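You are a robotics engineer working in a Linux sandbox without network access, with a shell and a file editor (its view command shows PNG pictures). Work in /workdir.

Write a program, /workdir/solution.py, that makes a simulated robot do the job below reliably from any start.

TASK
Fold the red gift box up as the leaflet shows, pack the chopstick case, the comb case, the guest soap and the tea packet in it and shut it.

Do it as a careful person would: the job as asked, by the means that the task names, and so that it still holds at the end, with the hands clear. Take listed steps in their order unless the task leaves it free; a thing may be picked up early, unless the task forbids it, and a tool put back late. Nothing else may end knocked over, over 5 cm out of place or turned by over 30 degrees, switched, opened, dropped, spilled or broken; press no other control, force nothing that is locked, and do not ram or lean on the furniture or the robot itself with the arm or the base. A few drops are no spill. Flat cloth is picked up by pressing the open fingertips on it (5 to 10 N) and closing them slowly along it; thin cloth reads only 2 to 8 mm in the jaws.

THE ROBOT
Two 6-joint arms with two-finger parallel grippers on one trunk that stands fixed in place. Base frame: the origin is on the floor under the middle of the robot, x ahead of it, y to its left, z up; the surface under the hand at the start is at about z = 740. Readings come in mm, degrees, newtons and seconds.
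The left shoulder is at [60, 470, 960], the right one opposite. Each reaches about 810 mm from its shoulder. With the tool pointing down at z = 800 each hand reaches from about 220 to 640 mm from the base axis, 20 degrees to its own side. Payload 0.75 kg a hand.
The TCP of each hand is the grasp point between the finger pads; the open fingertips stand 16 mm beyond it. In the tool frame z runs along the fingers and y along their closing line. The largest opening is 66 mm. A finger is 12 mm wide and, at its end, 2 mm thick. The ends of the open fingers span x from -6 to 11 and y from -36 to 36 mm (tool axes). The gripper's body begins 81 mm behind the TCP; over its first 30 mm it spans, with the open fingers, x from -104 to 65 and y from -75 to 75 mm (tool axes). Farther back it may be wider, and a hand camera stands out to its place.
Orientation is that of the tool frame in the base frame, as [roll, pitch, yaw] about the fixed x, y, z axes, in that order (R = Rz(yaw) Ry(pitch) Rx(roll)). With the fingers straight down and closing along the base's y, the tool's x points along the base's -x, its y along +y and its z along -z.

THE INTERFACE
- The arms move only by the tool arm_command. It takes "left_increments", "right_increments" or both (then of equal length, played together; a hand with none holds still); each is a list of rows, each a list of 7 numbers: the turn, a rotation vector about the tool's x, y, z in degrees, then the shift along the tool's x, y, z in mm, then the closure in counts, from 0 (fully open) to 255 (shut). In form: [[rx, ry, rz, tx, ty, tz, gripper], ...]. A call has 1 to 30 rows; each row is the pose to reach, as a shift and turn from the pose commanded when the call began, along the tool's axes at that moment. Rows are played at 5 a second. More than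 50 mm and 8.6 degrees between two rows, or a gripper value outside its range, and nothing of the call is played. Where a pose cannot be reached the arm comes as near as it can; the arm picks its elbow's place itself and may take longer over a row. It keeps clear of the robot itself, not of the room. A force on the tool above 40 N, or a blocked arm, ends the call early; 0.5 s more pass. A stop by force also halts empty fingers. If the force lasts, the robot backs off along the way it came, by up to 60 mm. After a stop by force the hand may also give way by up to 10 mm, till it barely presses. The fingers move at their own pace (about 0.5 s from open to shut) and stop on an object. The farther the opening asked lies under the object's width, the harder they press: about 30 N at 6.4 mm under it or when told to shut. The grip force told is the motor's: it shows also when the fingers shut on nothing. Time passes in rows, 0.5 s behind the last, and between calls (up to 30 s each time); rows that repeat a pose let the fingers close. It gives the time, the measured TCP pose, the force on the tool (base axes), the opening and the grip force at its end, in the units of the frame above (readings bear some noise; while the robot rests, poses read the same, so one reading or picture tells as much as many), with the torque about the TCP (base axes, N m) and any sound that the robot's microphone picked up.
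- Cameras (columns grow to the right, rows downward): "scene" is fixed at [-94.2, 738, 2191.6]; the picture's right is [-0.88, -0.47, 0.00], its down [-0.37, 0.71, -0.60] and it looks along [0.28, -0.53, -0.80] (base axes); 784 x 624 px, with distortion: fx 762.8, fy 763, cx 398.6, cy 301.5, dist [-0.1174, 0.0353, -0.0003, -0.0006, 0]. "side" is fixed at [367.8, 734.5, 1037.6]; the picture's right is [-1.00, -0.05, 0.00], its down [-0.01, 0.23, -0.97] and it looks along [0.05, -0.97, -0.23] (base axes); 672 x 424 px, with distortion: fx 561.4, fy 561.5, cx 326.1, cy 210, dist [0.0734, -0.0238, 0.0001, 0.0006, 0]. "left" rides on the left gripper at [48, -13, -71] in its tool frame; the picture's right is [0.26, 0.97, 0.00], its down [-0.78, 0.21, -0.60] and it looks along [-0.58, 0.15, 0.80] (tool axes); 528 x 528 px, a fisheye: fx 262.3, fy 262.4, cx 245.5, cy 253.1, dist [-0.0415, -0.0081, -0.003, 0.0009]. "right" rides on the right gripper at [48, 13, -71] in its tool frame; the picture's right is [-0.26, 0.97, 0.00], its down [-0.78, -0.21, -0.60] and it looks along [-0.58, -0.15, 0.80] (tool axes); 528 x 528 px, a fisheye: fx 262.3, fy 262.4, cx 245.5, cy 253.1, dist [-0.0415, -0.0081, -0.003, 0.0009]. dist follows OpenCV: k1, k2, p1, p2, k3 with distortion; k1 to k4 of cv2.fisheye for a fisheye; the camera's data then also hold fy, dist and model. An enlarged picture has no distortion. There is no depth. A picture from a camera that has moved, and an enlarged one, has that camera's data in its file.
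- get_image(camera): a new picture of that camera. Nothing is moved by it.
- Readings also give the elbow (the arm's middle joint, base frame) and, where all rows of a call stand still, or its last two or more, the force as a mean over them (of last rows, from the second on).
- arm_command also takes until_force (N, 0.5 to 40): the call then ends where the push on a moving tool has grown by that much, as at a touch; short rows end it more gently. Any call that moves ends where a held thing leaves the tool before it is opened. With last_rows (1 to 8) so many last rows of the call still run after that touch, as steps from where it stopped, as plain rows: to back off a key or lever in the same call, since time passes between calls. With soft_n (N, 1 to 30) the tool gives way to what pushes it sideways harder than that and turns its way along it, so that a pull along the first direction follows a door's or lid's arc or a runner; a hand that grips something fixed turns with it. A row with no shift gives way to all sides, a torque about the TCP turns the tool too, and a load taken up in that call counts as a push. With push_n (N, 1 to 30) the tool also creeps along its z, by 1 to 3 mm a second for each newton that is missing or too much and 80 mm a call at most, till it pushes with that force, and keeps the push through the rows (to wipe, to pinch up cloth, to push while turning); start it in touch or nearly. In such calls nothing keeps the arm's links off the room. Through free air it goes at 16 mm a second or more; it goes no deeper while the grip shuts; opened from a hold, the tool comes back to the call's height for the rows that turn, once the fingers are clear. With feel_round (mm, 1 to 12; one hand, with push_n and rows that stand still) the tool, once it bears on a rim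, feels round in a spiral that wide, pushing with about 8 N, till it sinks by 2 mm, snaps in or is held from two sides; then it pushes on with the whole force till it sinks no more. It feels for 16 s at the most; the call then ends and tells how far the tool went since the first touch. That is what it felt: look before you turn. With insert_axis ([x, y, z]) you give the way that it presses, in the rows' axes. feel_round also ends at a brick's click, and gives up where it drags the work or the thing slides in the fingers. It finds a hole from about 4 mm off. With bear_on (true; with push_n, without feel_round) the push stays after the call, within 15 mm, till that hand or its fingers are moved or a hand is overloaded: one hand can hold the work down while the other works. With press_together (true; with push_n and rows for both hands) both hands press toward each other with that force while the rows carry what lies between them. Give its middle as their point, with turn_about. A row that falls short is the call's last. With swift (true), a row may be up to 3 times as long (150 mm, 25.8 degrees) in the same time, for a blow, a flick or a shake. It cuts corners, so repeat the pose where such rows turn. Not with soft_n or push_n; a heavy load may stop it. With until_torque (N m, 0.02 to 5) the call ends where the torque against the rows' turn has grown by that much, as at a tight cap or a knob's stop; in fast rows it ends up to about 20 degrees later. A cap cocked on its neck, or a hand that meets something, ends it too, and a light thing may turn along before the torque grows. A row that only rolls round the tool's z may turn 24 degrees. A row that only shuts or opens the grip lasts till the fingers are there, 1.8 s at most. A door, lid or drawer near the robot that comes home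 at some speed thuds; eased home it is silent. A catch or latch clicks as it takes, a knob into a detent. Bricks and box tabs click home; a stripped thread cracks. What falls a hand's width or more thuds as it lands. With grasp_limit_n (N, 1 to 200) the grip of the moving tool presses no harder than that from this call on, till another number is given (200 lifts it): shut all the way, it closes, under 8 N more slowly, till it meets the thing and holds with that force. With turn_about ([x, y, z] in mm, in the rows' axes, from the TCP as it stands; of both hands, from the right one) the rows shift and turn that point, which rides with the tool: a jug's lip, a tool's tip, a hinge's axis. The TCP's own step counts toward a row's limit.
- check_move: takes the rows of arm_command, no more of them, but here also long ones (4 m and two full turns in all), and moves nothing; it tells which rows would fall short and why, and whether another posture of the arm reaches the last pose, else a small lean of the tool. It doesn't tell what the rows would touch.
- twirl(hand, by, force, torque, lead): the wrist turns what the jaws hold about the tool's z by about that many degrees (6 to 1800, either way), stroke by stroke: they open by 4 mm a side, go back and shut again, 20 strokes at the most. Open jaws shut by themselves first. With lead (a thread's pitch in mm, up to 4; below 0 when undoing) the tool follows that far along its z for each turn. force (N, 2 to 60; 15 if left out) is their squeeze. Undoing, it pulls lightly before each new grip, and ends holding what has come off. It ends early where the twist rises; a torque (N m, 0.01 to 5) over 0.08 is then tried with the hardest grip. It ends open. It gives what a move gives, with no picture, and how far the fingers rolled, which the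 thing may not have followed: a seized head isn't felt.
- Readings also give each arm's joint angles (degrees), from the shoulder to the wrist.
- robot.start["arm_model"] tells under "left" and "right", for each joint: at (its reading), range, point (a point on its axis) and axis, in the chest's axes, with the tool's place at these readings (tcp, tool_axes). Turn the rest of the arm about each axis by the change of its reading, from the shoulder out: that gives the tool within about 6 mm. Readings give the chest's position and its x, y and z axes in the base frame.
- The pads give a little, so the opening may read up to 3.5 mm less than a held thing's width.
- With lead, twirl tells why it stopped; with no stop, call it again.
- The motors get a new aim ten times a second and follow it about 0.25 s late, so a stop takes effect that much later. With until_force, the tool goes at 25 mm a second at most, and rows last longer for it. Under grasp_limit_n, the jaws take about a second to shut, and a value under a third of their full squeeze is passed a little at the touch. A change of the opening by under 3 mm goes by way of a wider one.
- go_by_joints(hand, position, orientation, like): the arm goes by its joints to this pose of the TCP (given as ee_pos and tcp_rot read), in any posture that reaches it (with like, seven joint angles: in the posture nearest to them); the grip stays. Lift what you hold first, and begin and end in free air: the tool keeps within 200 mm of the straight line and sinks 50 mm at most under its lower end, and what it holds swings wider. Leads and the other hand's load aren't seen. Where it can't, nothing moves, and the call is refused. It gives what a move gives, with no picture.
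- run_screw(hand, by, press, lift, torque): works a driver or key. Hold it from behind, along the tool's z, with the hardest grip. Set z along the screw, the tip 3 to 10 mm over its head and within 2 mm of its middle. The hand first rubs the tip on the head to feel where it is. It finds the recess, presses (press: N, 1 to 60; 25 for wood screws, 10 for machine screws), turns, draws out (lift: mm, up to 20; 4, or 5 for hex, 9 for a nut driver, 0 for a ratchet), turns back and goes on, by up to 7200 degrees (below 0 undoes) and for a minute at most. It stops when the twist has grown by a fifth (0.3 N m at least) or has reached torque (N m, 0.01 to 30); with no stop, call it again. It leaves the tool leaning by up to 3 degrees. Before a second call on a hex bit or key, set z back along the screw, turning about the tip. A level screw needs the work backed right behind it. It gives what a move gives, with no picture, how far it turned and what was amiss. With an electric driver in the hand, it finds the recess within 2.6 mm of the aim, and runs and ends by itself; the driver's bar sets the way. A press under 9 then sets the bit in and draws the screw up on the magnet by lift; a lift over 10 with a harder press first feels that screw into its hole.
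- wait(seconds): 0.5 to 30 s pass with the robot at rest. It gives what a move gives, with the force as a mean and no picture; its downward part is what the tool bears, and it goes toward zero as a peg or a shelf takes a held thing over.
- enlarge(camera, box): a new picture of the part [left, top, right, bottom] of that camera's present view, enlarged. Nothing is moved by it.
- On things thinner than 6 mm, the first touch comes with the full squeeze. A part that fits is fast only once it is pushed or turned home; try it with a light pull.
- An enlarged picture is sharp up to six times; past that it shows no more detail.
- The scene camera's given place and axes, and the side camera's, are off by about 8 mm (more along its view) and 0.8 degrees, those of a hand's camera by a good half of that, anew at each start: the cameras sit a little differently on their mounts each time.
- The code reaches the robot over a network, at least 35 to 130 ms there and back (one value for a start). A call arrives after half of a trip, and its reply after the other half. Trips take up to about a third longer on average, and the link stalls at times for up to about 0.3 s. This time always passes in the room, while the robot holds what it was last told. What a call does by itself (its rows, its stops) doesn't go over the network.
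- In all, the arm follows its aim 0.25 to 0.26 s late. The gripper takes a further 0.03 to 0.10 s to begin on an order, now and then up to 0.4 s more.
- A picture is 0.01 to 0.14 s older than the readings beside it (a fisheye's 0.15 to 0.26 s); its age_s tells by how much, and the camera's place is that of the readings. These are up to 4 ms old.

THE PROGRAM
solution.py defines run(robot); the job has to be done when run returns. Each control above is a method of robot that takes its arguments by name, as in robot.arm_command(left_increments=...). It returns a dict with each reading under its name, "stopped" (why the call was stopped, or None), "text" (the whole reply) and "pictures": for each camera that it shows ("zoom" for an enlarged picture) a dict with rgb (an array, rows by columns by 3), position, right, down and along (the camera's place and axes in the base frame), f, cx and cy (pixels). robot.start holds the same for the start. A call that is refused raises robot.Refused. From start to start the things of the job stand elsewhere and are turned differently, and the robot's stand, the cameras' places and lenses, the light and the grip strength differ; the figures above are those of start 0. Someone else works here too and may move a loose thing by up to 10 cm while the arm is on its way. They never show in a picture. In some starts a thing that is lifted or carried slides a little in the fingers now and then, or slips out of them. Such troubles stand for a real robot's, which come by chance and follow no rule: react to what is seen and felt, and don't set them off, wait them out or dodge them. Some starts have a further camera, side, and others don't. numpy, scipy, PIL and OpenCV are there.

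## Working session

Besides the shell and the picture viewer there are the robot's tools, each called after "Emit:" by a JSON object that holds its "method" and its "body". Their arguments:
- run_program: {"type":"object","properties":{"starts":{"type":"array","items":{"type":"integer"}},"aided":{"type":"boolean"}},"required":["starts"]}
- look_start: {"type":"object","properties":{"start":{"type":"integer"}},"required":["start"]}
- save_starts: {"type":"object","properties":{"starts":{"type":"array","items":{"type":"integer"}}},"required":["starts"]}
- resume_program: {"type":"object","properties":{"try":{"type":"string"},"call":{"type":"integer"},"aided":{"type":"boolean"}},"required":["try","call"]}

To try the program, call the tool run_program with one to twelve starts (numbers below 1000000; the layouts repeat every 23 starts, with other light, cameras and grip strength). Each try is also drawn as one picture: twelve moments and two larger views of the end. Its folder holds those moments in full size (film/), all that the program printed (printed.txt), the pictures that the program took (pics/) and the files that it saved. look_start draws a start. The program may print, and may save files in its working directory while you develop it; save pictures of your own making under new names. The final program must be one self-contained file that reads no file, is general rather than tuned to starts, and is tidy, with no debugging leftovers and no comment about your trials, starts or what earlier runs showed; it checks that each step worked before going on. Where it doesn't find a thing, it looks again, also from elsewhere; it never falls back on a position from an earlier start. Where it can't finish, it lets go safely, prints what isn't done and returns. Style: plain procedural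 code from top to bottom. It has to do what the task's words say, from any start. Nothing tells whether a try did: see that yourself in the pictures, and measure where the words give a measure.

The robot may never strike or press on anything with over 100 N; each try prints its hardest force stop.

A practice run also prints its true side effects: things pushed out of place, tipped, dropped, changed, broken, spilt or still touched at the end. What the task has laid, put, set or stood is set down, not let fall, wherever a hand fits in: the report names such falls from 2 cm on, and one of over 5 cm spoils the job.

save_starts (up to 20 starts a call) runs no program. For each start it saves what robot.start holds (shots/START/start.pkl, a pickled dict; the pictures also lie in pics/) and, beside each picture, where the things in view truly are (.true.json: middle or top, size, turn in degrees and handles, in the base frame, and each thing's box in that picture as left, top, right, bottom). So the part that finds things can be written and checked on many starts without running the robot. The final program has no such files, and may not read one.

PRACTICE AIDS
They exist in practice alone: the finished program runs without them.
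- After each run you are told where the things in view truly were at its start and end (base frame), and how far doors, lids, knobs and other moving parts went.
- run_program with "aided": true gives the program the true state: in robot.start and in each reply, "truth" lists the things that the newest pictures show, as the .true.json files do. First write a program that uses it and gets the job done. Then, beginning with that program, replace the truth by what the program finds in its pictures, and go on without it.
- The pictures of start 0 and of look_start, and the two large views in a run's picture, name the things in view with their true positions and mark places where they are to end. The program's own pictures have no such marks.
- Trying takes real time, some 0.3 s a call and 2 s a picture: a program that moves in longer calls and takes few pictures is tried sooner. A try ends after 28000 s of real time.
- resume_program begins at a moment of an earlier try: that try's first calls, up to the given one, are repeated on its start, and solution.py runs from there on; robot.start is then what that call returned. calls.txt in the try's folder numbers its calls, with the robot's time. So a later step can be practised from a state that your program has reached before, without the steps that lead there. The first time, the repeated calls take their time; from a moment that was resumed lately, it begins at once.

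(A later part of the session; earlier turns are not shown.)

```bash
cd /workdir; grep -h "find " runs/061_*/dev.txt | awk '{ $1=""; print }' | sed -E 's/ +/ /g' | grep -E "comb" | cut -c1-110 | head -60
```

```text
 find comb case 7 pics 0.72 0.95 [ 442. -463. 164.] err [-4.8 -1.4 -1.2]
 find comb case 1 pics 0.50 0.95 [ 442. -463.5 164. ] err [-4.9 -0.9 -1.2]
 find comb case 2 pics 0.70 0.96 [ 441.5 -462.5 165. ] err [-4.2 -1.7 -0.2]
 find comb case 1 pics 0.50 0.95 [ 442. -464. 163.5] err [-5.1 -0.5 -1.7]
 find comb case 2 pics 0.71 0.95 [ 441. -462. 164.5] err [-3.6 -2.1 -0.7]
 find comb case 1 pics 0.50 0.94 [ 442. -463. 165.] err [-4.8 -1.3 -0.2]
 find comb case 2 pics 0.70 0.94 [ 441. -462. 164.5] err [-3.6 -2.1 -0.7]
 find comb case 1 pics 0.50 0.95 [ 442. -463. 165.5] err [-4.8 -1.3 0.3]
 find comb case 2 pics 0.70 0.95 [ 441. -462. 164.] err [-3.6 -2.1 -1.2]
 find comb case 1 pics 0.50 0.95 [ 442. -463. 164.5] err [-4.8 -1.4 -0.7]
 find comb case 2 pics 0.70 0.96 [ 441.5 -462.5 165. ] err [-4.2 -1.7 -0.2]
 find comb case 1 pics 0.50 0.95 [ 442. -463.5 164. ] err [-4.9 -0.9 -1.2]
 find comb case 2 pics 0.70 0.95 [ 441. -462. 164.5] err [-3.6 -2.1 -0.7]
 find comb case 1 pics 0.50 0.95 [ 442. -463. 165.] err [-4.8 -1.3 -0.2]
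 find comb case 2 pics 0.70 0.96 [ 441. -463. 166.] err [-3.9 -1. 0.8]
 find comb case 7 pics 0.76 0.92 [ 576. -461. 106.] err [-1.6 -1.4 2. ]
 find comb case 1 pics 0.56 0.96 [ 577.5 -464.5 104. ] err [-5.4 -2.1 -0. ]
 find comb case 2 pics 0.71 0.95 [ 576. -460. 103.5] err [-0.6 -1.7 -0.5]
 find comb case 1 pics 0.56 0.97 [ 577. -463. 104.5] err [-3.8 -1.9 0.5]
 find comb case 7 pics 0.70 0.95 [ 309. -521. 115.] err [-4.1 -5.8 -1.6]
 find comb case 7 pics 0.70 0.93 [ 416. -421.5 12.5] err [-1.6 -3. -1.3]
 find comb case 1 pics 0.61 0.97 [ 413.5 -421.5 13. ] err [-4.1 -2.4 -0.8]
 find comb case 2 pics 0.63 0.93 [ 390. -478. 24.] err [-2.9 -1.8 -0.8]
 find comb case 1 pics 0.61 0.97 [ 388. -478.5 25.5] err [-5. -1.3 0.7]
 find comb case 1 pics 0.68 0.97 [ 372. -480. 1.] err [-4. -1.7 1.2]
 find comb case 7 pics 0.75 0.96 [ 298. -532. 36.] err [ 0.1 -0.8 0.1]
 find comb case 7 pics 0.75 0.96 [ 297.5 -410. 104.5] err [ 0. -2.1 -0.6]
 find comb case 1 pics 0.56 0.97 [ 299. -411. 105.] err [-1.3 -3.3 -0.1]
 find comb case 7 pics 0.80 0.93 [ 460. -520. 110.] err [-2.5 1.9 0.2]
 find comb case 1 pics 0.45 0.91 [ 460. -522.5 109. ] err [-4.9 2.6 -0.8]
 find comb case 2 pics 0.74 0.95 [ 459. -520. 110.] err [-2.1 2.8 0.2]
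 find comb case 1 pics 0.49 0.92 [ 460. -522. 109.] err [-4.4 2.5 -0.8]
 find comb case 2 pics 0.74 0.95 [ 459. -520. 110.] err [-2.1 2.8 0.2]
 find comb case 1 pics 0.49 0.92 [ 460. -521.5 109. ] err [-3.9 2.3 -0.8]
 find comb case 2 pics 0.75 0.96 [ 459. -520. 109.5] err [-2.2 2.8 -0.3]
 find comb case 1 pics 0.49 0.93 [ 460. -522. 109.] err [-4.4 2.5 -0.8]
 find comb case 2 pics 0.75 0.95 [ 459. -520. 109.] err [-2.2 2.8 -0.8]
 find comb case 1 pics 0.50 0.92 [ 460. -522. 109.5] err [-4.4 2.5 -0.3]
 find comb case 2 pics 0.74 0.95 [ 459. -520. 110.] err [-2.1 2.8 0.2]
 find comb case 1 pics 0.49 0.91 [ 460.5 -523.5 110. ] err [-5.9 2.6 0.2]
 find comb case 2 pics 0.75 0.95 [ 459. -520.5 110. ] err [-2.6 3. 0.2]
 find comb case 1 pics 0.49 0.93 [ 460. -521.5 109. ] err [-3.9 2.3 -0.8]
 find comb case 2 pics 0.74 0.95 [ 459.5 -521. 109. ] err [-3.3 2.6 -0.8]
 find comb case 7 pics 0.69 0.97 [ 279. -400. 114.] err [-0.9 -0.3 -0.2]
 find comb case 1 pics 0.61 0.97 [ 280. -398.5 115. ] err [ 0.1 -1.9 0.8]
 find comb case 7 pics 0.82 0.92 [ 362. -392. 77.5] err [ 0.8 -4.2 -0.4]
 find comb case 1 pics 0.41 0.80 [ 360.5 -393.5 76. ] err [-0.9 -3.1 -1.9]
 find comb case 2 pics 0.76 0.93 [ 361. -392.5 76. ] err [ 0.2 -3.3 -1.9]
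 find comb case 1 pics 0.42 0.82 [ 361. -394. 76.5] err [-1.3 -3.7 -1.4]
 find comb case 2 pics 0.77 0.94 [ 361. -393. 76.] err [-0.3 -3.5 -1.9]
 find comb case 1 pics 0.44 0.83 [ 361. -394. 76.] err [-1.2 -3.7 -1.9]
 find comb case 2 pics 0.76 0.96 [ 362. -392. 76.] err [ 1. -4.2 -1.9]
 find comb case 1 pics 0.42 0.82 [ 361. -393.5 76.5] err [-0.8 -3.6 -1.4]
 find comb case 2 pics 0.76 0.94 [ 362. -391.5 75.5] err [ 1.5 -4.1 -2.4]
 find comb case 1 pics 0.43 0.83 [ 361. -393.5 76.5] err [-0.8 -3.6 -1.4]
 find comb case 2 pics 0.76 0.94 [ 362. -393. 76.] err [-0. -4.4 -1.9]
 find comb case 1 pics 0.43 0.84 [ 361. -393.5 76. ] err [-0.7 -3.6 -1.9]
 find comb case 2 pics 0.76 0.95 [ 362. -392. 76.] err [ 1. -4.2 -1.9]
 find comb case 1 pics 0.43 0.83 [ 360.5 -394. 76. ] err [-1.3 -3.2 -1.9]
 find comb case 2 pics 0.76 0.95 [ 362. -392. 76.] err [ 1. -4.2 -1.9]
```

```bash
cd /workdir; for r in runs/061_*; do echo "== $r $(grep -h '^frame' $r/dev.txt)"; grep -h -B1 -E "OVERRIDE" $r/dev.txt | grep look | sed -E 's/ +/ /g; s/\[[^]]*\] err \[[^]]*\]//' | cut -c1-150; grep -h -E "NOT DONE|TRAVEL|STOPPED|BOXMOVED" $r/dev.txt | grep -v -E "BOXMOVED [0-9]+ (fold_right_ears|bring_near)" | sed -E 's/ +/ /g' | cut -c1-130; done
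```

```text
== runs/061_start69 frame [-4.   2.   0.2] views [11, 11] park [400. 830. 985.]
 BOXMOVED 256 raise_front [371.0, -98.0, 741.0] -2.0 -> [372.0, -98.0, 746.0] -2.0 2
 BOXMOVED 257 raise_front [372.0, -98.0, 746.0] -2.0 -> [372.0, -98.0, 747.0] -2.0 3
 BOXMOVED 258 raise_front [372.0, -98.0, 747.0] -2.0 -> [372.0, -98.0, 741.0] -2.0 0
== runs/061_start70 frame [ 1.2 -0.8  0. ] views [11, 11] park [400. 830. 985.]
 TRAVEL 99 chopstick case left [-134.3 330.4 45. ] lack 6 48
 BOXMOVED 221 raise_front [370.0, -100.0, 741.0] -1.0 -> [372.0, -100.0, 746.0] 0.0 2
 BOXMOVED 222 raise_front [372.0, -100.0, 746.0] 0.0 -> [372.0, -100.0, 747.0] 0.0 3
 BOXMOVED 223 raise_front [372.0, -100.0, 747.0] 0.0 -> [373.0, -100.0, 741.0] 0.0 0
 TRAVEL 531 fold_tuck left [ 6.9 260.1 235. ] lack 7 10
== runs/061_start71 frame [2.1 8.2 0.6] views [11, 11] park [400. 830. 985.]
 TRAVEL 91 guest soap left [-44.2 219.6 105. ] lack 5 35
 BOXMOVED 234 raise_front [367.0, -104.0, 745.0] -2.0 -> [368.0, -104.0, 746.0] -1.0 3
STOPPED 347 stopped in row 3 (left hand): the held thing left the tool; the commanded pose is now the measured one
STOPPED 417 stopped in row 3 (right hand): the force on the tool passed its limit at 40 N (the readings are from after the stop); 
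== runs/061_start72 frame [-5.1  0.8 -0.2] views [11, 11] park [280. 420. 985.]
[293 507s] look left n516/601  front 87/85 back 81/86 lid 8/1
[644 1153s] look right n791/997  back 88/87 lid 88/95 tuck 77/84 Linner 96/88
 BOXMOVED 254 raise_front [375.0, -93.0, 741.0] -2.0 -> [378.0, -93.0, 748.0] -1.0 3
 BOXMOVED 255 raise_front [378.0, -93.0, 748.0] -1.0 -> [379.0, -93.0, 748.0] 0.0 3
 BOXMOVED 256 raise_front [379.0, -93.0, 748.0] 0.0 -> [380.0, -94.0, 741.0] 0.0 0
 BOXMOVED 437 roll [425.0, 49.0, 741.0] 1.0 -> [422.0, 45.0, 742.0] 1.0 1
== runs/061_start73 frame [-0.6 -1.4 -1.1] views [11, 11] park [280. 420. 985.]
== runs/061_start74 frame [-0.5 -1.5  0.1] views [11, 11] park [280. 420. 985.]
[239 395s] look right n677/761  front 22/22 back 77/85 lid 14/2
[630 1139s] look right n792/911  back 88/88 lid 80/94
STOPPED 357 stopped in row 2 (left hand): the held thing left the tool; the commanded pose is now the measured one
== runs/061_start75 frame [-2.1 -3.  -0.2] views [11, 11] park [400. 830. 985.]
STOPPED 414 stopped in row 5 (right hand): the held thing left the tool; the commanded pose is now the measured one
== runs/061_start76 frame [-3.7  1.7 -0.8] views [11, 11] park [280. 420. 985.]
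[630 1140s] look right n778/990  back 91/91 lid 83/91 tuck 82/89
 BOXMOVED 493 comb case [347.0, -30.0, 741.0] 0.0 -> [347.0, -37.0, 741.0] 0.0 0
== runs/061_start77 frame [-4.3  2.1  0.9] views [11, 11] park [280. 420. 985.]
== runs/061_start78 frame [-0.4  4.1 -0.1] views [11, 11] park [400. 830. 985.]
== runs/061_start79 
== runs/061_start80 frame [-7.2 -2.5 -0.1] views [11, 11] park [400. 830. 985.]
[662 1208s] look right n791/981  back 86/86 lid 89/96 Linner 96/89
 BOXMOVED 246 raise_front [379.0, -92.0, 741.0] -2.0 -> [380.0, -92.0, 748.0] -2.0 3
 BOXMOVED 247 raise_front [380.0, -92.0, 748.0] -2.0 -> [381.0, -92.0, 749.0] -2.0 3
 BOXMOVED 248 raise_front [381.0, -92.0, 749.0] -2.0 -> [381.0, -93.0, 741.0] -1.0 0
 BOXMOVED 501 comb case [357.0, -21.0, 741.0] 1.0 -> [357.0, -27.0, 741.0] 1.0 0
 TRAVEL 535 chopstick case left [-40. -0. 105.] lack 13 45
 BOXMOVED 552 fold_tuck [357.0, -27.0, 741.0] 1.0 -> [357.0, -20.0, 741.0] 0.0 0
 BOXMOVED 553 fold_tuck [357.0, -20.0, 741.0] 0.0 -> [355.0, -27.0, 741.0] 1.0 0
 BOXMOVED 636 steer 66 [353.0, -27.0, 741.0] 1.0 -> [346.0, -27.0, 741.0] 2.0 0
```

```bash
cd /workdir; ls; wc -l src/*.py dev/*.py; cat build.py; ls runs | tail -30
```

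```text
build.py
dev
dry.py
lg.sh
pics
runs
sheet.py
shots
solution.py
src
start0
   111 src/a_kin.py
   250 src/b_arm.py
   114 src/c_model.py
   233 src/d_cam.py
   140 src/e_calib.py
    91 src/f_things.py
   107 src/g_air.py
    60 src/g_hold.py
   243 src/h_fold.py
   152 src/i_pack.py
   126 src/j_lid.py
   158 src/m_main.py
     5 dev/b1.py
    12 dev/b2.py
     9 dev/b3.py
     9 dev/b4.py
    14 dev/b5.py
    13 dev/b6.py
     9 dev/b7.py
    18 dev/base0.py
    42 dev/best.py
    83 dev/box.py
    41 dev/cam.py
    12 dev/conf.py
    92 dev/devtools.py
    23 dev/e1.py
    36 dev/e2.py
    21 dev/e3.py
    62 dev/geo.py
    18 dev/items.py
    31 dev/kin.py
    11 dev/lg.py
  1744 dev/lib.py
    38 dev/m.py
    14 dev/mv.py
    28 dev/p1.py
    12 dev/p2.py
    16 dev/p3.py
    21 dev/p4.py
    22 dev/p5.py
     9 dev/p6.py
     9 dev/p7.py
     7 dev/pr.py
    19 dev/stiff.py
    13 dev/t1.py
    38 dev/t2.py
    26 dev/t3.py
    10 dev/t4.py
    21 dev/t5.py
     8 dev/t6.py
    11 dev/t7.py
    12 dev/tl.py
    14 dev/vd.py
    30 dev/x1.py
    30 dev/x1_grasp_pitch.py
    27 dev/x2.py
    34 dev/x3.py
    31 dev/x4.py
    31 dev/x4_fork.py
    22 dev/x5.py
    22 dev/x6.py
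    65 dev/x7.py
    35 dev/x8.py
    27 dev/x9.py
    45 dev/y1.py
    11 dev/y2.py
    15 dev/z1.py
  4863 total
import sys,glob
parts=[open(f).read() for f in sorted(glob.glob('/workdir/src/*.py'))]
if len(sys.argv)>1:
    parts.append(open('/workdir/dev/devtools.py').read())
    parts.append('RESUME=%r\n'%(sys.argv[2] if len(sys.argv)>2 else None))
    parts.append('SKIP=%r\n'%(sys.argv[2].split('cp_')[1][:-4] if len(sys.argv)>2 else None))
    parts.append(open(sys.argv[1]).read())
open('/workdir/solution.py','w').write(''.join(parts))
open('/workdir/dev/lib.py','w').write(''.join(l for f in sorted(glob.glob('/workdir/src/*.py')) for l in open(f) if not l.rstrip().endswith('#dev')))
compile(''.join(parts),'solution.py','exec')
059_start37
059_start39
059_start40
059_start41
059_start44
059_start45
060_start47
060_start48
060_start50
060_start51
060_start53
060_start54
060_start56
060_start59
060_start62
060_start65
060_start66
060_start67
061_start69
061_start70
061_start71
061_start72
061_start73
061_start74
061_start75
061_start76
061_start77
061_start78
061_start79
061_start80
```

```bash
cd /workdir; cat src/a_kin.py src/b_arm.py
```

```text
import itertools
import re

import numpy as np
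import cv2
from scipy.ndimage import binary_erosion, map_coordinates
from scipy.optimize import least_squares
from scipy.spatial.transform import Rotation

# ---------------------------------------------------------------- geometry

X, Y, Z = np.eye(3)
TABLE = 740.0
SIDE = {'left': 1, 'right': -1}
OTHER = {'left': 'right', 'right': 'left'}
TIP = np.array([3.1, 0.0, 16.0])
FLANGE = np.array([[0, 0, 1], [0, 1, 0], [-1, 0, 0.0]])
LINKS = np.array([[0, 0, 0], [59.55, 0, 300], [200, 0, 0], [100, 0, 0], [104.7, 0, 0], [95, 0, 0]])
LIMITS = np.array([[-175, 175], [-104, 70], [2, 178], [-175, 175], [-105, 126], [-175, 175.0]])


class Failed(Exception):
    """A step that could not be done."""


class Stopped(Failed):
    """A move that the robot ended early."""


def vec(*values):
    return np.array(values, float)


def cosd(degrees):
    return np.cos(np.radians(degrees))


def sind(degrees):
    return np.sin(np.radians(degrees))


def unit(v):
    return v / (np.linalg.norm(v) + 1e-12)


def rot(axis, degrees):
    a = np.radians(degrees)
    x, y, z = axis
    k = np.array([[0, -z, y], [z, 0, -x], [-y, x, 0.0]])
    return np.eye(3) + np.sin(a) * k + (1 - np.cos(a)) * k @ k


def turn(rotvec):
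    return rot(unit(np.asarray(rotvec, float)), np.linalg.norm(rotvec))


def turn_vector(R):
    return Rotation.from_matrix(R).as_rotvec(degrees=True)


def tool(azimuth, tilt, spin):
    """Fingers down, spun about the vertical, then the wrist leaned by tilt toward the azimuth."""
    a = np.radians(azimuth)
    return rot((-np.sin(a), np.cos(a), 0), tilt) @ rot(Z, spin) @ np.diag([-1.0, 1, -1])


def drop(R):
    """How far the lowest corner of the shut fingertips lies under their middle."""
    return 5 * abs(R[2, 0]) + 1.5 * abs(R[2, 1])


def chain(hand, q):
    """TCP place and axes, joint places and joint axes for joint angles q."""
    p, R, points, axes = vec(60, 470 * SIDE[hand], 960), np.eye(3), [], []
    for axis, angle, link in zip((Z, Y, Y, X, Y, X), q - vec(0, 0, 90, 0, 0, 0), LINKS):
        points.append(p)
        axes.append(R @ axis)
        R = R @ rot(axis, angle)
        p = p + R @ link
    return p, R @ FLANGE, np.array(points), np.array(axes)


def solve_joints(hand, p, R, near):
    """Joint angles that put the TCP at p with axes R, or None when out of reach."""
    w = p - 199.7 * R[:, 2] - vec(60, 470 * SIDE[hand], 960)
    upper, d = np.hypot(59.55, 300), np.linalg.norm(w)
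    if d > upper + 299:
        return None
    bend = np.degrees(np.arctan2(300, 59.55))
    waist = np.degrees(np.arctan2(w[1], w[0]))
    shoulder = bend - np.degrees(np.arctan2(w[2], np.hypot(w[0], w[1]))
                                 + np.arccos((upper ** 2 + d * d - 9e4) / (2 * upper * d)))
    elbow = 270 - bend - np.degrees(np.arccos((upper ** 2 + 9e4 - d * d) / (600 * upper)))
    M = (rot(Z, waist) @ rot(Y, shoulder + elbow - 90)).T @ R @ FLANGE.T
    a, b, c = np.degrees([np.arctan2(M[1, 0], -M[2, 0]), np.arccos(np.clip(M[0, 0], -1, 1)),
                          np.arctan2(M[0, 1], M[0, 2])])
    options = [vec(waist, shoulder, elbow, a, b, c),
               vec(waist, shoulder, elbow, a % 360 - 180, -b, c % 360 - 180)]
    return min(options, key=lambda q: np.abs(q - near)[3:5].sum())


def gravity_torque(hand, q):
    p, R, points, axes = chain(hand, q)
    masses = ((1, points[1] + 0.69 * (points[2] - points[1]), 0.79),
              (2, points[2] + 0.52 * (points[3] - points[2]), 0.32),
              (3, (points[3] + points[4]) / 2, 0.41), (5, p + R @ vec(-12, 0, -108), 0.81))
    torque = np.zeros(6)
    for last, centre, mass in masses:
        arm = (centre - points[:last + 1]) / 1000
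        torque[:last + 1] += 9.81 * mass * (axes[:last + 1, 1] * arm[:, 0] - axes[:last + 1, 0] * arm[:, 1])
    return torque


# ---------------------------------------------------------------- moving the arms

STATE = {}
ARM = {}
OPEN, SHUT = 0, 255
GIVE = vec(0.15, 0.16, 0.13, 0.6, 0.35, 1.0)


def counts(gap):
    """The gripper's closure for an opening in mm."""
    return int(round(255 * (1 - gap / 66)))


def begin(robot):
    STATE.update(robot=robot, reply=robot.start, clicks=0, carrying=None)
    STATE['scene error'] = np.zeros(6)
    for hand in SIDE:
        ARM[hand] = dict(offset=np.zeros(6), shift=np.zeros(3), mount=np.zeros(6), grip=OPEN,
                         band=vec(0.15, 0.82, 0.45, 0.27, 0.28, 0.3), sag=vec(0, 0.16, 0.11, 0.3, 0.3, 0),
                         heading=np.zeros(6), push=np.zeros(3), rests=[], adrift=False)
        ARM[hand]['aim'] = ARM[hand]['sent'] = read_joints(hand)


def read_joints(hand):
    reply, s = STATE['reply'], -SIDE[hand]
    coarse = np.array(reply[hand + '_joint angles'], float)[[0, 1, 3, 4, 5, 6]] * vec(s, 1, 1, s, 1, s)
    R = Rotation.from_euler('xyz', reply[hand + '_tcp_rot'], degrees=True).as_matrix()
    fine = solve_joints(hand, np.array(reply[hand + '_ee_pos'], float), R, coarse)
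    return coarse if fine is None else np.clip(fine, coarse - 0.06, coarse + 0.06)


def tip_at(hand, q):
    """True place and axes of the fingertips for the joint readings q."""
    p, R = chain(hand, q + ARM[hand]['offset'])[:2]
    return p + R @ TIP + ARM[hand]['shift'], R


def tip(hand):
    return tip_at(hand, read_joints(hand))


def aim(hand):
    return tip_at(hand, ARM[hand]['aim'])


def joints_for(hand, p, R, near=None):
    """Joint readings at which the fingertips truly have that pose; None if there are none."""
    arm = ARM[hand]
    near = vec(0, 0, 90, 0, 60, 0) if near is None else near + arm['offset']
    q = solve_joints(hand, p - R @ TIP - arm['shift'], R, near)
    if q is None:
        return None
    q = q - arm['offset']
    return q if np.all((q > LIMITS[:, 0] + 2) & (q < LIMITS[:, 1] - 1.5)) else None


def ease(hand, p, R):
    """How far the joints stay from where the arm works badly, in degrees; below zero the pose is no good."""
    q = joints_for(hand, p, R)
    return -99 if q is None else min(q[2] - 35, q[4] - 22, 122 - q[4], 64 - q[1], 165 - abs(q[5]))


def jump(hand, p, R):
    """Go by the joints, which also makes the commanded pose known."""
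    q = solve_joints(hand, p, R, vec(0, 0, 90, 0, 60, 0))
    angles = Rotation.from_matrix(R).as_euler('xyz', degrees=True)
    STATE['reply'] = STATE['robot'].go_by_joints(hand=hand, position=p.tolist(), orientation=angles.tolist(),
                                                 like=STATE['reply'][hand + '_joint angles'])
    ARM[hand].update(sent=q, aim=read_joints(hand), heading=np.zeros(6), adrift=False)


def regain(hand):
    """In free air, make the commanded pose known again if a stop has changed it."""
    if ARM[hand]['adrift']:
        jump(hand, *chain(hand, ARM[hand]['sent'])[:2])


def plan(hand, poses, speed, count=None):
    """Joint rows along straight pieces through the poses (place, axes), at speed mm/s."""
    q = ARM[hand]['aim']
    p, R = tip_at(hand, q)
    knots, times = [(p, R)], [0.0]
    for p1, R1 in poses:
        R1 = R if R1 is None else R1
        seconds = max(np.linalg.norm(p1 - p) / min(speed, 150),
                      np.linalg.norm(turn_vector(R1 @ R.T)) / min(30, 0.6 * speed))
        p, R = np.asarray(p1, float), R1
        knots.append((p, R))
        times.append(times[-1] + seconds + 1e-6)
    rows = []
    for t in np.linspace(0, times[-1], (count or int(np.ceil(times[-1] * 5))) + 1)[1:]:
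        k = min(np.searchsorted(times, t) - 1, len(times) - 2)
        (p0, R0), (p1, R1) = knots[k], knots[k + 1]
        s = (t - times[k]) / (times[k + 1] - times[k])
        q = joints_for(hand, p0 + s * (p1 - p0), turn(s * turn_vector(R1 @ R0.T)) @ R0, q)
        if q is None:
            raise Failed('the %s hand cannot reach %s' % (hand, np.round(p1)))
        rows.append(q)
    return rows


def split_long_rows(commands):
    result = {hand: [] for hand in commands}
    last = {hand: np.r_[ARM[hand]['sent'], rows[0][6]] for hand, rows in commands.items()}
    for row in zip(*commands.values()):
        pieces = 1
        for hand, q in zip(commands, row):
            (p0, R0), (p1, R1) = chain(hand, last[hand][:6])[:2], chain(hand, q[:6])[:2]
            size = max(np.linalg.norm(p1 - p0) / 46, np.linalg.norm(turn_vector(R1 @ R0.T)) / 8)
            pieces = max(pieces, int(np.ceil(size)))
        for hand, q in zip(commands, row):
            result[hand].extend(np.linspace(last[hand], q, pieces + 1)[1:])
            last[hand] = q
    return result


def closures(start, end, count):
    """Closures for count rows, in even steps that are large enough for the fingers to take directly."""
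    steps = int(np.clip(abs(end - start) // 13, 1, count))
    return start + (end - start) * np.ceil(np.linspace(0, steps, count + 1)[1:] - 1e-6) / steps


def play(rows, grips=None, pushes=None, gradual=False, **options):
    """Play joint rows {hand: rows}, each joint led by its friction and held up against its sag."""
    count = max(len(r) for r in rows.values())
    commands = {}
    for hand, qs in rows.items():
        arm, commands[hand] = ARM[hand], []
        grip = (grips or {}).get(hand, arm['grip'])
        jaws, arm['grip'] = closures(arm['grip'] if gradual else grip, grip, count), grip
        forces = np.linspace(arm['push'], (pushes or {}).get(hand, arm['push']), count + 1)[1:]
        for q, arm['push'], jaw in zip(list(qs) + [qs[-1]] * (count - len(qs)), forces, jaws):
            p, R, points, axes = chain(hand, q)
            load = np.cross(axes, p + R @ TIP - points) @ arm['push'] / 1000
            arm['heading'] = np.clip(arm['heading'] + (q - arm['aim']) / 0.04, -1, 1)
            arm['aim'] = q
            lead = arm['heading'] * arm['band'] - arm['sag'] * gravity_torque(hand, q) + GIVE * load
            commands[hand].append(np.r_[q + lead, jaw])
    send(commands, **options)


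def send(commands, **options):
    """Send rows of joint angles and closures {hand: rows} as the robot's increments."""
    commands = split_long_rows(commands)
    for first in range(0, len(next(iter(commands.values()))), 30):
        increments = {}
        for hand, rows in commands.items():
            p0, R0 = chain(hand, ARM[hand]['sent'])[:2]
            increments[hand + '_increments'] = []
            for row in rows[first:first + 30]:
                p, R = chain(hand, row[:6])[:2]
                increments[hand + '_increments'].append(
                    [*turn_vector(R0.T @ R).tolist(), *(R0.T @ (p - p0)).tolist(), int(round(row[6]))])
                ARM[hand]['sent'] = row[:6]
        reply = STATE['reply'] = STATE['robot'].arm_command(**increments, **options)
        STATE['clicks'] += sum(line.count('click') for line in reply['text'].splitlines() if 'heard' in line)
        if reply['stopped']:
            go_on(commands, first, reply['stopped'])
            return


def go_on(commands, first, reason):
    """A stop resets both hands' commands. Card slipping from the jaws is no reason not to play the remaining rows."""
    wanted = {hand: np.r_[ARM[hand]['sent'], ARM[hand]['grip']] for hand in SIDE}
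    for hand in SIDE:
        q = read_joints(hand)
        ARM[hand].update(sent=q - ARM[hand]['sag'] * gravity_torque(hand, q), adrift=True)
    row = re.search(r'row (\d+)', reason)
    if 'left the tool' not in reason or not row or STATE['carrying']:
        for hand in SIDE:
            ARM[hand].update(aim=read_joints(hand), heading=np.zeros(6), push=np.zeros(3))
        raise Stopped(reason)
    rest_of = {hand: rows[min(first + int(row[1]), len(rows) - 1):] for hand, rows in commands.items()}
    count = len(next(iter(rest_of.values())))
    send({hand: rest_of.get(hand, [wanted[hand]] * count) for hand in SIDE})


def move(hand, poses, speed=120, grip=None, push=None, gradual=False):
    play({hand: plan(hand, poses, speed)}, None if grip is None else {hand: grip},
         None if push is None else {hand: push}, gradual)


def follow(hand, poses, speed):
    """Lead the fingertips through the poses against a load, making up each time for the lag that shows."""
    for p, R in poses:
        lag = aim(hand)[0] - tip(hand)[0]
        move(hand, [(p + lag * min(1, 16 / (np.linalg.norm(lag) + 1e-9)), R)], speed)
        rep('follow', hand, *STATE.get('watch', ()))  #dev


def even_rows(hand, poses):
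    """Joint rows from here through the poses with all joints turning evenly; None if one is out of reach."""
    rows = [ARM[hand]['aim']]
    for p, R in poses:
        q = joints_for(hand, p, R)
        if q is None:
            return None
        count = max(np.abs(q - rows[-1]).max() / 7.5, np.linalg.norm(p - tip_at(hand, rows[-1])[0]) / 30)
        rows.extend([*np.linspace(rows[-1], q, int(count) + 2)[1:], q])
    return rows


def swing(hand, p, R, grip):
    """Go to a pose high over the table, turning the wrist as far as that takes."""
    rows = even_rows(hand, [(p, R)])
    if rows is None:
        raise Failed('the %s hand cannot reach %s' % (hand, np.round(p)))
    play({hand: rows[1:]}, {hand: grip})


def move_both(paths, speed=120, grips=None):
    play({hand: plan(hand, poses, speed) for hand, poses in paths.items()}, grips)


def move_together(paths, speed):
    """Both hands set out and arrive at the same time."""
    count = max(len(plan(hand, poses, speed)) for hand, poses in paths.items())
    play({hand: plan(hand, poses, speed, count) for hand, poses in paths.items()})


def set_grip(hand, grip, **options):
    play({hand: [ARM[hand]['aim']] * 2}, {hand: grip}, **options)


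def push(hand, force):
    """Lean on what the hand touches with this force, without going anywhere."""
    play({hand: [ARM[hand]['aim']] * 3}, None, {hand: force})


def withdraw(hand, distance, speed=120, grip=None):
    """Draw the hand back along its fingers."""
    p, R = aim(hand)
    move(hand, [(p - distance * R[:, 2], R)], speed, grip, np.zeros(3))


def note_rest(hand):
    """Learn the joints' friction and sag from where the arm has come to rest in free air."""
    arm, q = ARM[hand], read_joints(hand)
    arm['rests'].append((arm['sent'] - q, arm['heading'].copy(), gravity_torque(hand, q)))
    lag, heading, torque = (np.array(v) for v in zip(*arm['rests']))
    for j in (0, 1, 2, 4):
        A = np.vstack([np.stack([heading[:, j], -torque[:, j]], 1), [[0.7, 0], [0, 2.0]]])
        b = np.r_[lag[:, j], 0.7 * arm['band'][j], 2.0 * arm['sag'][j]]
        arm['band'][j], arm['sag'][j] = np.linalg.lstsq(A, b, rcond=None)[0]


def rest(seconds=0.5):
    STATE['reply'] = STATE['robot'].wait(seconds=seconds)
```

```bash
cd /workdir; cat src/c_model.py src/d_cam.py
```

```text
# ---------------------------------------------------------------- the box's shape
# Box axes: u from the front wall toward the lid, v to the left, w up; mm on the flat blank.

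CARD = 1.5


def mirrored(half):
    return half + [(u, -v) for u, v in half[::-1]]


def make_panels():
    """name: (parent, a point on the crease, the crease's axis, outline)"""
    ear = [(58, 98.5), (58, 145.8), (62.3, 150), (95.1, 150), (109.1, 125), (111.1, 98.5)]
    wing = [(114.9, 92.7), (116.4, 100.7), (119.7, 108), (126.2, 116.5), (134.7, 124.5), (146.7, 132),
            (161.2, 141.1), (200.3, 141.1), (217.8, 92.7)]
    inner = [(-50.6, 217.8), (-40.5, 217.8), (-39.5, 219.8), (-19.5, 219.8), (-18.5, 217.8)]
    panels = {
        'base': (None, (0, 0), X, mirrored([(-56, 100.5), (56, 100.5)])),
        'front': ('base', (-56, 0), Y,
                  mirrored([(-102, 0.01), (-103.5, 5.5), (-107, 9.5), (-112.6, 11), (-112.6, 98.5), (-56, 98.5)])),
        'back': ('base', (56, 0), -Y, mirrored([(56, 98.5), (113, 98.5)])),
        'lid': ('back', (113, 0), -Y, mirrored([(113, 92.7), (222, 92.7)])),
        'tuck': ('lid', (222, 0), -Y,
                 mirrored([(222, 88.1), (251.5, 88.1), (260, 86.4), (267, 81.7), (271.8, 74.5), (273.5, 66.1)]))}
    for side, s in SIDE.items():
        for name, parent, crease, outline in (
                ('front ear', 'front', 98.5, [(-u, v) for u, v in ear]),
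                ('back ear', 'back', 98.5, ear),
                ('wing', 'lid', 92.7, wing),
                ('outer', 'base', 100.5, [(-56.5, 100.5), (-56.5, 157.7), (56.5, 157.7), (56.5, 100.5)]),
                ('top', side + ' outer', 157.7, [(-53.6, 157.7), (-53.4, 162.5), (53.4, 162.5), (53.6, 157.7)]),
                ('inner', side + ' top', 162.5, [(-53.4, 162.5), *inner, *[(-u, v) for u, v in inner[::-1]], (53.4, 162.5)])):
            panels[side + ' ' + name] = (parent, (0, crease * s), X * s, [(u, v * s) for u, v in outline])
    return panels


def sample_rims(step=4.0):
    """Points along all the panels' outlines: panel number, point, outward direction, and the corner before it."""
    rows = []
    for number, panel in enumerate(PANELS.values()):
        a = np.array(panel[3], float)
        b = np.roll(a, -1, 0)
        sense = np.sign((a[:, 0] * b[:, 1] - a[:, 1] * b[:, 0]).sum())
        for p, q in zip(a, b):
            n, d = max(1, round(np.linalg.norm(q - p) / step)), unit(q - p)
            rows += [(number, [*(p + (q - p) * (k + 0.5) / n), 0], [sense * d[1], -sense * d[0], 0],
                      [*(p + (q - p) * k / n), 0]) for k in range(n)]
    return [np.array(column) for column in zip(*rows)]


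def hangs_on(name, crease):
    return name is not None and (name == crease or hangs_on(PANELS[name][0], crease))


PANELS = make_panels()
CREASES = list(PANELS)[1:]
RIM_PANEL, RIM_POINT, RIM_OUT, RIM_CORNER = sample_rims()
RIM_TURNS = np.array([[hangs_on(name, crease) for crease in CREASES] for name in PANELS])[RIM_PANEL]
BOX = dict.fromkeys(['x', 'y', 'yaw', *CREASES], 0.0)


def frames(box):
    """For each panel the turn and shift that carry its flat coordinates into the room."""
    result = {'base': (rot(Z, box['yaw']), vec(box['x'], box['y'], TABLE + CARD / 2))}
    for name, (parent, point, axis, _) in PANELS.items():
        if parent:
            (R, t), Q, p = result[parent], rot(axis, box[name]), vec(*point, 0)
            result[name] = (R @ Q, t + R @ (p - Q @ p))
    return result


def rim_frames(box):
    R, t = (np.array(column) for column in zip(*frames(box).values()))
    return R[RIM_PANEL], t[RIM_PANEL]


def card_points(box):
    """Points spread over all the panels."""
    R, t = rim_frames(box)
    middles = np.array([(*np.mean(panel[3], 0), 0) for panel in PANELS.values()])[RIM_PANEL]
    return np.vstack([(np.einsum('nij,nj->ni', R, middles + scale * (RIM_POINT - middles)) + t)[::step]
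                      for scale, step in ((1, 2), (0.75, 5), (0.5, 7), (0.25, 11))])


def box_place():
    return vec(BOX['x'], BOX['y'], BOX['yaw'])


def at(u, v, w):
    """The room's point at box coordinates u, v and height w over the table."""
    return vec(BOX['x'], BOX['y'], TABLE) + rot(Z, BOX['yaw']) @ vec(u, v, w)


def in_box(p):
    return rot(Z, -BOX['yaw']) @ (p - vec(BOX['x'], BOX['y'], TABLE))


def lean(azimuth, tilt, spin):
    """tool(), with the directions counted from the box's u."""
    return tool(azimuth + BOX['yaw'], tilt, spin + BOX['yaw'])


def on_panel(name, u, v, w, angle=None):
    """The room's point at a panel's flat coordinates, with its crease at that angle."""
    R, t = frames(BOX if angle is None else dict(BOX, **{name: angle}))[name]
    return R @ vec(u, v, w) + t


def on_wall(end, angle, r, v, off):
    """The point r up the back (end 1) or front wall (end -1) at that angle, off its outer face."""
    c, s = np.cos(np.radians(angle)), np.sin(np.radians(angle))
    return at(end * (56 + r * c + off * s), v, CARD / 2 + r * s - off * c)


# ---------------------------------------------------------------- cameras

FIXED = np.full(6, 1e-3)
CELL = 3
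GRID = np.stack(np.meshgrid(np.arange(200.0, 780, CELL), np.arange(-680.0, 460, CELL), TABLE, indexing='ij'), -1)[:, :, 0]


def camera_pose(picture):
    u, _, vt = np.linalg.svd(np.stack([picture['right'], picture['down'], picture['along']], 1))
    return u @ vt, np.array(picture['position'], float)


def project(picture, points, pose=None):
    R, t = pose or picture['pose']
    c = (np.asarray(points, float) - t) @ R
    x, y, z = c[..., 0], c[..., 1], c[..., 2]
    k = picture.get('dist')
    if picture.get('model') == 'fisheye':
        r = np.hypot(x, y) + 1e-9
        angle = np.arctan2(r, z)
        a2 = np.minimum(angle, 1.5) ** 2
        s = angle * (1 + a2 * (k[0] + a2 * (k[1] + a2 * (k[2] + a2 * k[3])))) / r
        a, b = x * s, y * s
    else:
        a, b = x / np.maximum(z, 1e-3), y / np.maximum(z, 1e-3)
        if picture.get('model') == 'radial':
            r2 = np.minimum(a * a + b * b, 1.5)
            s = 1 + r2 * (k[0] + r2 * (k[1] + r2 * k[4]))
            a, b = (a * s + 2 * k[2] * a * b + k[3] * (r2 + 2 * a * a),
                    b * s + k[2] * (r2 + 2 * b * b) + 2 * k[3] * a * b)
    return np.stack([picture['f'] * a + picture['cx'], picture.get('fy', picture['f']) * b + picture['cy']], -1)


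def hand_camera(hand, q):
    """True pose of a hand's camera at the joint readings q."""
    s, mount = SIDE[hand], ARM[hand]['mount']
    p, R = tip_at(hand, q)
    axes = np.array([[0.2559 * s, -0.7757, -0.5769], [0.9667, 0.2054 * s, 0.1525 * s], [0, -0.5968, 0.8024]])
    return R @ turn(mount[3:]) @ axes, p + R @ (vec(48, -13 * s, -70.5) + mount[:3] - TIP)


def take(camera):
    picture = STATE['robot'].get_image(camera=camera)['pictures'][camera]
    return with_pose(picture, camera)


def with_pose(picture, camera):
    """Add the camera's true pose to a picture, as far as it is known."""
    picture['camera'] = camera
    if camera in SIDE:
        picture['joints'] = read_joints(camera)
        picture['pose'] = hand_camera(camera, picture['joints'])
    else:
        picture['pose'] = corrected(camera_pose(picture), STATE['scene error'])
    return picture


def corrected(pose, error):
    return turn(error[3:]) @ pose[0], pose[1] + error[:3]


def zoom(centre, half):
    """An enlarged picture of the scene camera, reaching half mm to each side of a point."""
    scene = with_pose(dict(STATE['robot'].start['pictures']['scene']), 'scene')
    size = vec(*scene['rgb'].shape[1::-1])
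    reach = np.minimum(size * half * scene['f'] / np.linalg.norm(centre - scene['pose'][1]) / size[1], size / 2)
    middle = np.clip(project(scene, centre), reach, size - reach)
    box = np.r_[middle - reach, middle + reach].astype(int).tolist()
    return with_pose(STATE['robot'].enlarge(camera='scene', box=box)['pictures']['zoom'], 'scene')


def card_maps(picture):
    """How red each pixel is, and its green value, in which card and table differ most."""
    if 'red' not in picture:
        f = cv2.GaussianBlur(picture['rgb'].astype(np.float32), (0, 0), 0.6) + 2
        picture['red'], picture['green'] = (f[..., 0] - np.maximum(f[..., 1], f[..., 2])) / f[..., 0], f[..., 1]
    return picture['red'], picture['green']


def find_edges(picture, pixels, normals, reach):
    """Offset along each normal to the nearest step from card to something bright, and whether there is one."""
    red, green = card_maps(picture)
    s = np.arange(-reach - 3, reach + 3.01, 0.5)
    c = pixels[:, None, :] + s[None, :, None] * normals[:, None, :]
    r, g = (map_coordinates(m, [c[..., 1], c[..., 0]], order=1) for m in (red, green))
    middle, g0, g1 = (g[:, :-12] + g[:, 12:]) / 2, g[:, 6:-6], g[:, 7:-5]
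    step = (r[:, :-12] > 0.42) & (r[:, 12:] < 0.25) & (g[:, 12:] > 1.6 * g[:, :-12]) & (g0 <= middle) & (g1 > middle)
    offsets = s[6:-6] + 0.5 * (middle - g0) / np.maximum(g1 - g0, 1e-3)
    best = np.arange(len(pixels)), np.argmin(np.where(step, np.abs(offsets), 1e9), 1)
    return offsets[best], step[best]


def card_evidence(picture):
    """1 where card shows, -1 where something bright shows, 0 where dark things may hide either."""
    if 'evidence' not in picture:
        red, green = card_maps(picture)
        evidence = (red > 0.38).astype(np.float32) - ((red < 0.25) & (green > 0.5 * np.percentile(green, 90)))
        picture['evidence'] = cv2.blur(evidence, (3, 3))
    return picture['evidence']


def silhouette(picture, corners, pose, scale):
    """The mask of the box in a picture of that scale."""
    mask = np.zeros(np.ceil(scale * vec(*picture['rgb'].shape[:2])).astype(int), np.uint8)
    pixels = np.int32(np.clip(project(picture, corners, pose) * scale, -2000, 2000) * 16)
    for ring in np.split(pixels, np.flatnonzero(np.diff(RIM_PANEL)) + 1):
        cv2.fillPoly(mask, [ring], 1, shift=4)
    return mask


def unpack(pictures, x):
    """A state is the box's values followed by six errors for each picture's camera."""
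    return dict(zip(BOX, x)), [corrected(p['pose'], e) for p, e in zip(pictures, x[len(BOX):].reshape(-1, 6))]


def covered(pictures, x):
    """The area of card, less that of bright things, that the box covers in this state; mm2 across the views."""
    box, poses = unpack(pictures, x)
    R, t = rim_frames(box)
    corners, total = np.einsum('nij,nj->ni', R, RIM_CORNER) + t, 0
    for picture, pose in zip(pictures, poses):
        mask = silhouette(picture, corners, pose, 0.5)
        pixel = 2 * np.linalg.norm(picture['pose'][1] - at(0, 0, 0)) / picture['f']
        total += pixel ** 2 * cv2.mean(card_evidence(picture)[::2, ::2], mask)[0] * cv2.countNonZero(mask)
    return total


def search(pictures, x0, spread):
    """Vary the state's uncertain values one by one till the box covers the card best."""
    def score(x):
        return covered(pictures, x) - 40 * np.log1p(((x - x0) / spread) ** 2).sum()

    x, best = x0, score(x0)
    for size, trials in ((1, (-3, -2, -1, 1, 2, 3)), (0.5, (-1, 1)), (0.25, (-1, 1)), (0.12, (-1, 1))):
        for _ in range(4):
            before = best
            for i in np.flatnonzero(size * spread >= np.where(spread > 3, 1, 99)):
                options = [x + k * size * spread[i] * np.eye(len(x))[i] for k in trials]
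                value, option = max(((score(option), option) for option in options), key=lambda pair: pair[0])
                if value > best:
                    x, best = option, value
            if best < before + 30:
                break
    return x


def edge_equations(picture, box, pose, reach):
    """How far the box's silhouette lies from the card's edges, and how that changes with the box and the camera."""
    R, t = rim_frames(box)
    points, outward, corners = (np.einsum('nij,nj->ni', R, a) for a in (RIM_POINT, RIM_OUT, RIM_CORNER))
    points, face = points + t, R[:, :, 2]
    pixels = project(picture, points, pose)
    slope = np.stack([project(picture, points + e, pose) - pixels for e in np.eye(3)], 2)
    along = np.einsum('nij,nj->ni', slope, np.cross(face, outward))
    normals = np.stack([along[:, 1], -along[:, 0]], 1) / (np.linalg.norm(along, axis=1)[:, None] + 1e-9)
    normals *= np.sign(np.einsum('ni,nij,nj->n', normals, slope, outward))[:, None]
    g = np.einsum('ni,nij->nj', normals, slope)
    pixels = pixels + CARD / 2 * np.abs((g * face).sum(1))[:, None] * normals
    mask, beyond = silhouette(picture, corners + t, pose, 1), pixels + 3.5 * normals
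    free = np.flatnonzero(map_coordinates(mask, beyond.T[::-1], order=0, cval=1) == 0)
    offsets, found = find_edges(picture, pixels[free], normals[free], reach)
    use = free[found]
    g, points, placed = g[use], points[use], frames(box)

    def turning(axis, point):
        return np.radians(np.cross(points - point, g) @ axis)

    creases = np.stack([turning(placed[n][0] @ PANELS[n][2], placed[n][0] @ vec(*PANELS[n][1], 0) + placed[n][1])
                        for n in CREASES], 1) * RIM_TURNS[use]
    return (offsets[found], np.c_[g[:, :2], turning(Z, placed['base'][1]), creases],
            -np.c_[g, turning(np.eye(3), pose[1])])


def match(pictures, box_spread, camera_spreads):
    """Fit the box and the cameras to the pictures: the state, its covariance, and which edge points agree."""
    x0 = np.r_[list(BOX.values()), np.zeros(6 * len(pictures))]
    spread = np.concatenate([[box_spread.get(name, 1e-3) for name in BOX], *camera_spreads])
    x = search(pictures, x0, spread)
    for reach in (14, 10, 7, 5, 4, 3, 3):
        (box, poses), rows = unpack(pictures, x), []
        for k, (picture, pose) in enumerate(zip(pictures, poses)):
            d, by_box, by_camera = edge_equations(picture, box, pose, reach)
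            rows.append(np.c_[d, by_box, np.kron(np.eye(len(pictures))[k], by_camera)])
        rows, dx = np.vstack(rows), np.zeros(len(x))
        d, J = rows[:, 0], rows[:, 1:]
        for width in 0.15 * reach * vec(3, 2, 1, 1, 1):
            w = 1 / (1 + ((d - J @ dx) / width) ** 2) / (width + 0.3) ** 2
            prior = 1 / (spread ** 2 + (x + dx - x0) ** 2 / 4)
            weight = J.T @ (J * w[:, None]) + np.diag(prior)
            dx = np.linalg.solve(weight, J.T @ (w * d) - prior * (x - x0))
        x = x + dx
    return x, np.linalg.inv(weight), np.abs(d - J @ dx) < 1


def locate(pictures, loose):
    """Take the box's place and the angles of the loose creases from the pictures; False if they don't show it."""
    spread = {**dict.fromkeys(CREASES, 1.5), **dict.fromkeys(loose, 9), 'x': 8, 'y': 8, 'yaw': 3.5}
    slack = [vec(1.5, 1.5, 1.5, 0.3, 0.3, 0.3) if picture['camera'] in SIDE else FIXED for picture in pictures]
    before = np.r_[list(BOX.values()), np.zeros(6 * len(pictures))]
    x, _, agreed = match(pictures, spread, slack)
    if agreed.sum() < 80 or agreed.mean() < 0.65:
        shifts = itertools.product(range(-110, 111, 22), range(-110, 111, 22), range(-36, 37, 12))
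        BOX.update(zip(BOX, max((before + np.pad(shift, (0, len(before) - 3)) for shift in shifts),
                                key=lambda option: covered(pictures, option))))
        x, _, agreed = max((x, _, agreed), match(pictures, spread, slack), key=lambda fit: fit[2].sum())
    found = agreed.sum() >= 50 and agreed.mean() >= 0.5
    for name, old, new in zip(BOX, before, x):
        BOX[name] = new if found and name in ('x', 'y', 'yaw', *loose) else old
    looked(pictures, loose, before, x, agreed)  #dev
    return found


def top_view(picture, values, height):
    """A picture's values as they fall on the level plane at that height over the table; 0 outside the picture."""
    pixels = project(picture, GRID + height * Z).astype(np.float32)
    return cv2.remap(values.astype(np.float32), pixels[..., 0], pixels[..., 1], cv2.INTER_LINEAR)


def best_place(evidence, shapes, yaws, allowed=1):
    """Where weighted outlines [(weight, points)] lie best on a top view's evidence: (score per area, x, y, yaw)."""
    half = int(max(np.linalg.norm(points, axis=1).max() for _, points in shapes) / CELL) + 1
    places = []
    for yaw in yaws:
        template = np.zeros((2 * half + 1,) * 2, np.float32)
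        for weight, points in shapes:
            cells = np.array(points) @ rot(Z, yaw)[:2, :2].T / CELL + half
            cv2.fillPoly(template, [np.int32(16 * cells[:, ::-1])], weight, shift=4)
        score = allowed * cv2.filter2D(evidence, -1, template / np.abs(template).sum(), borderType=cv2.BORDER_CONSTANT)
        cell = np.unravel_index(np.argmax(score), score.shape)
        places.append((score[cell], *GRID[cell][:2], yaw))
    return max(places)
```

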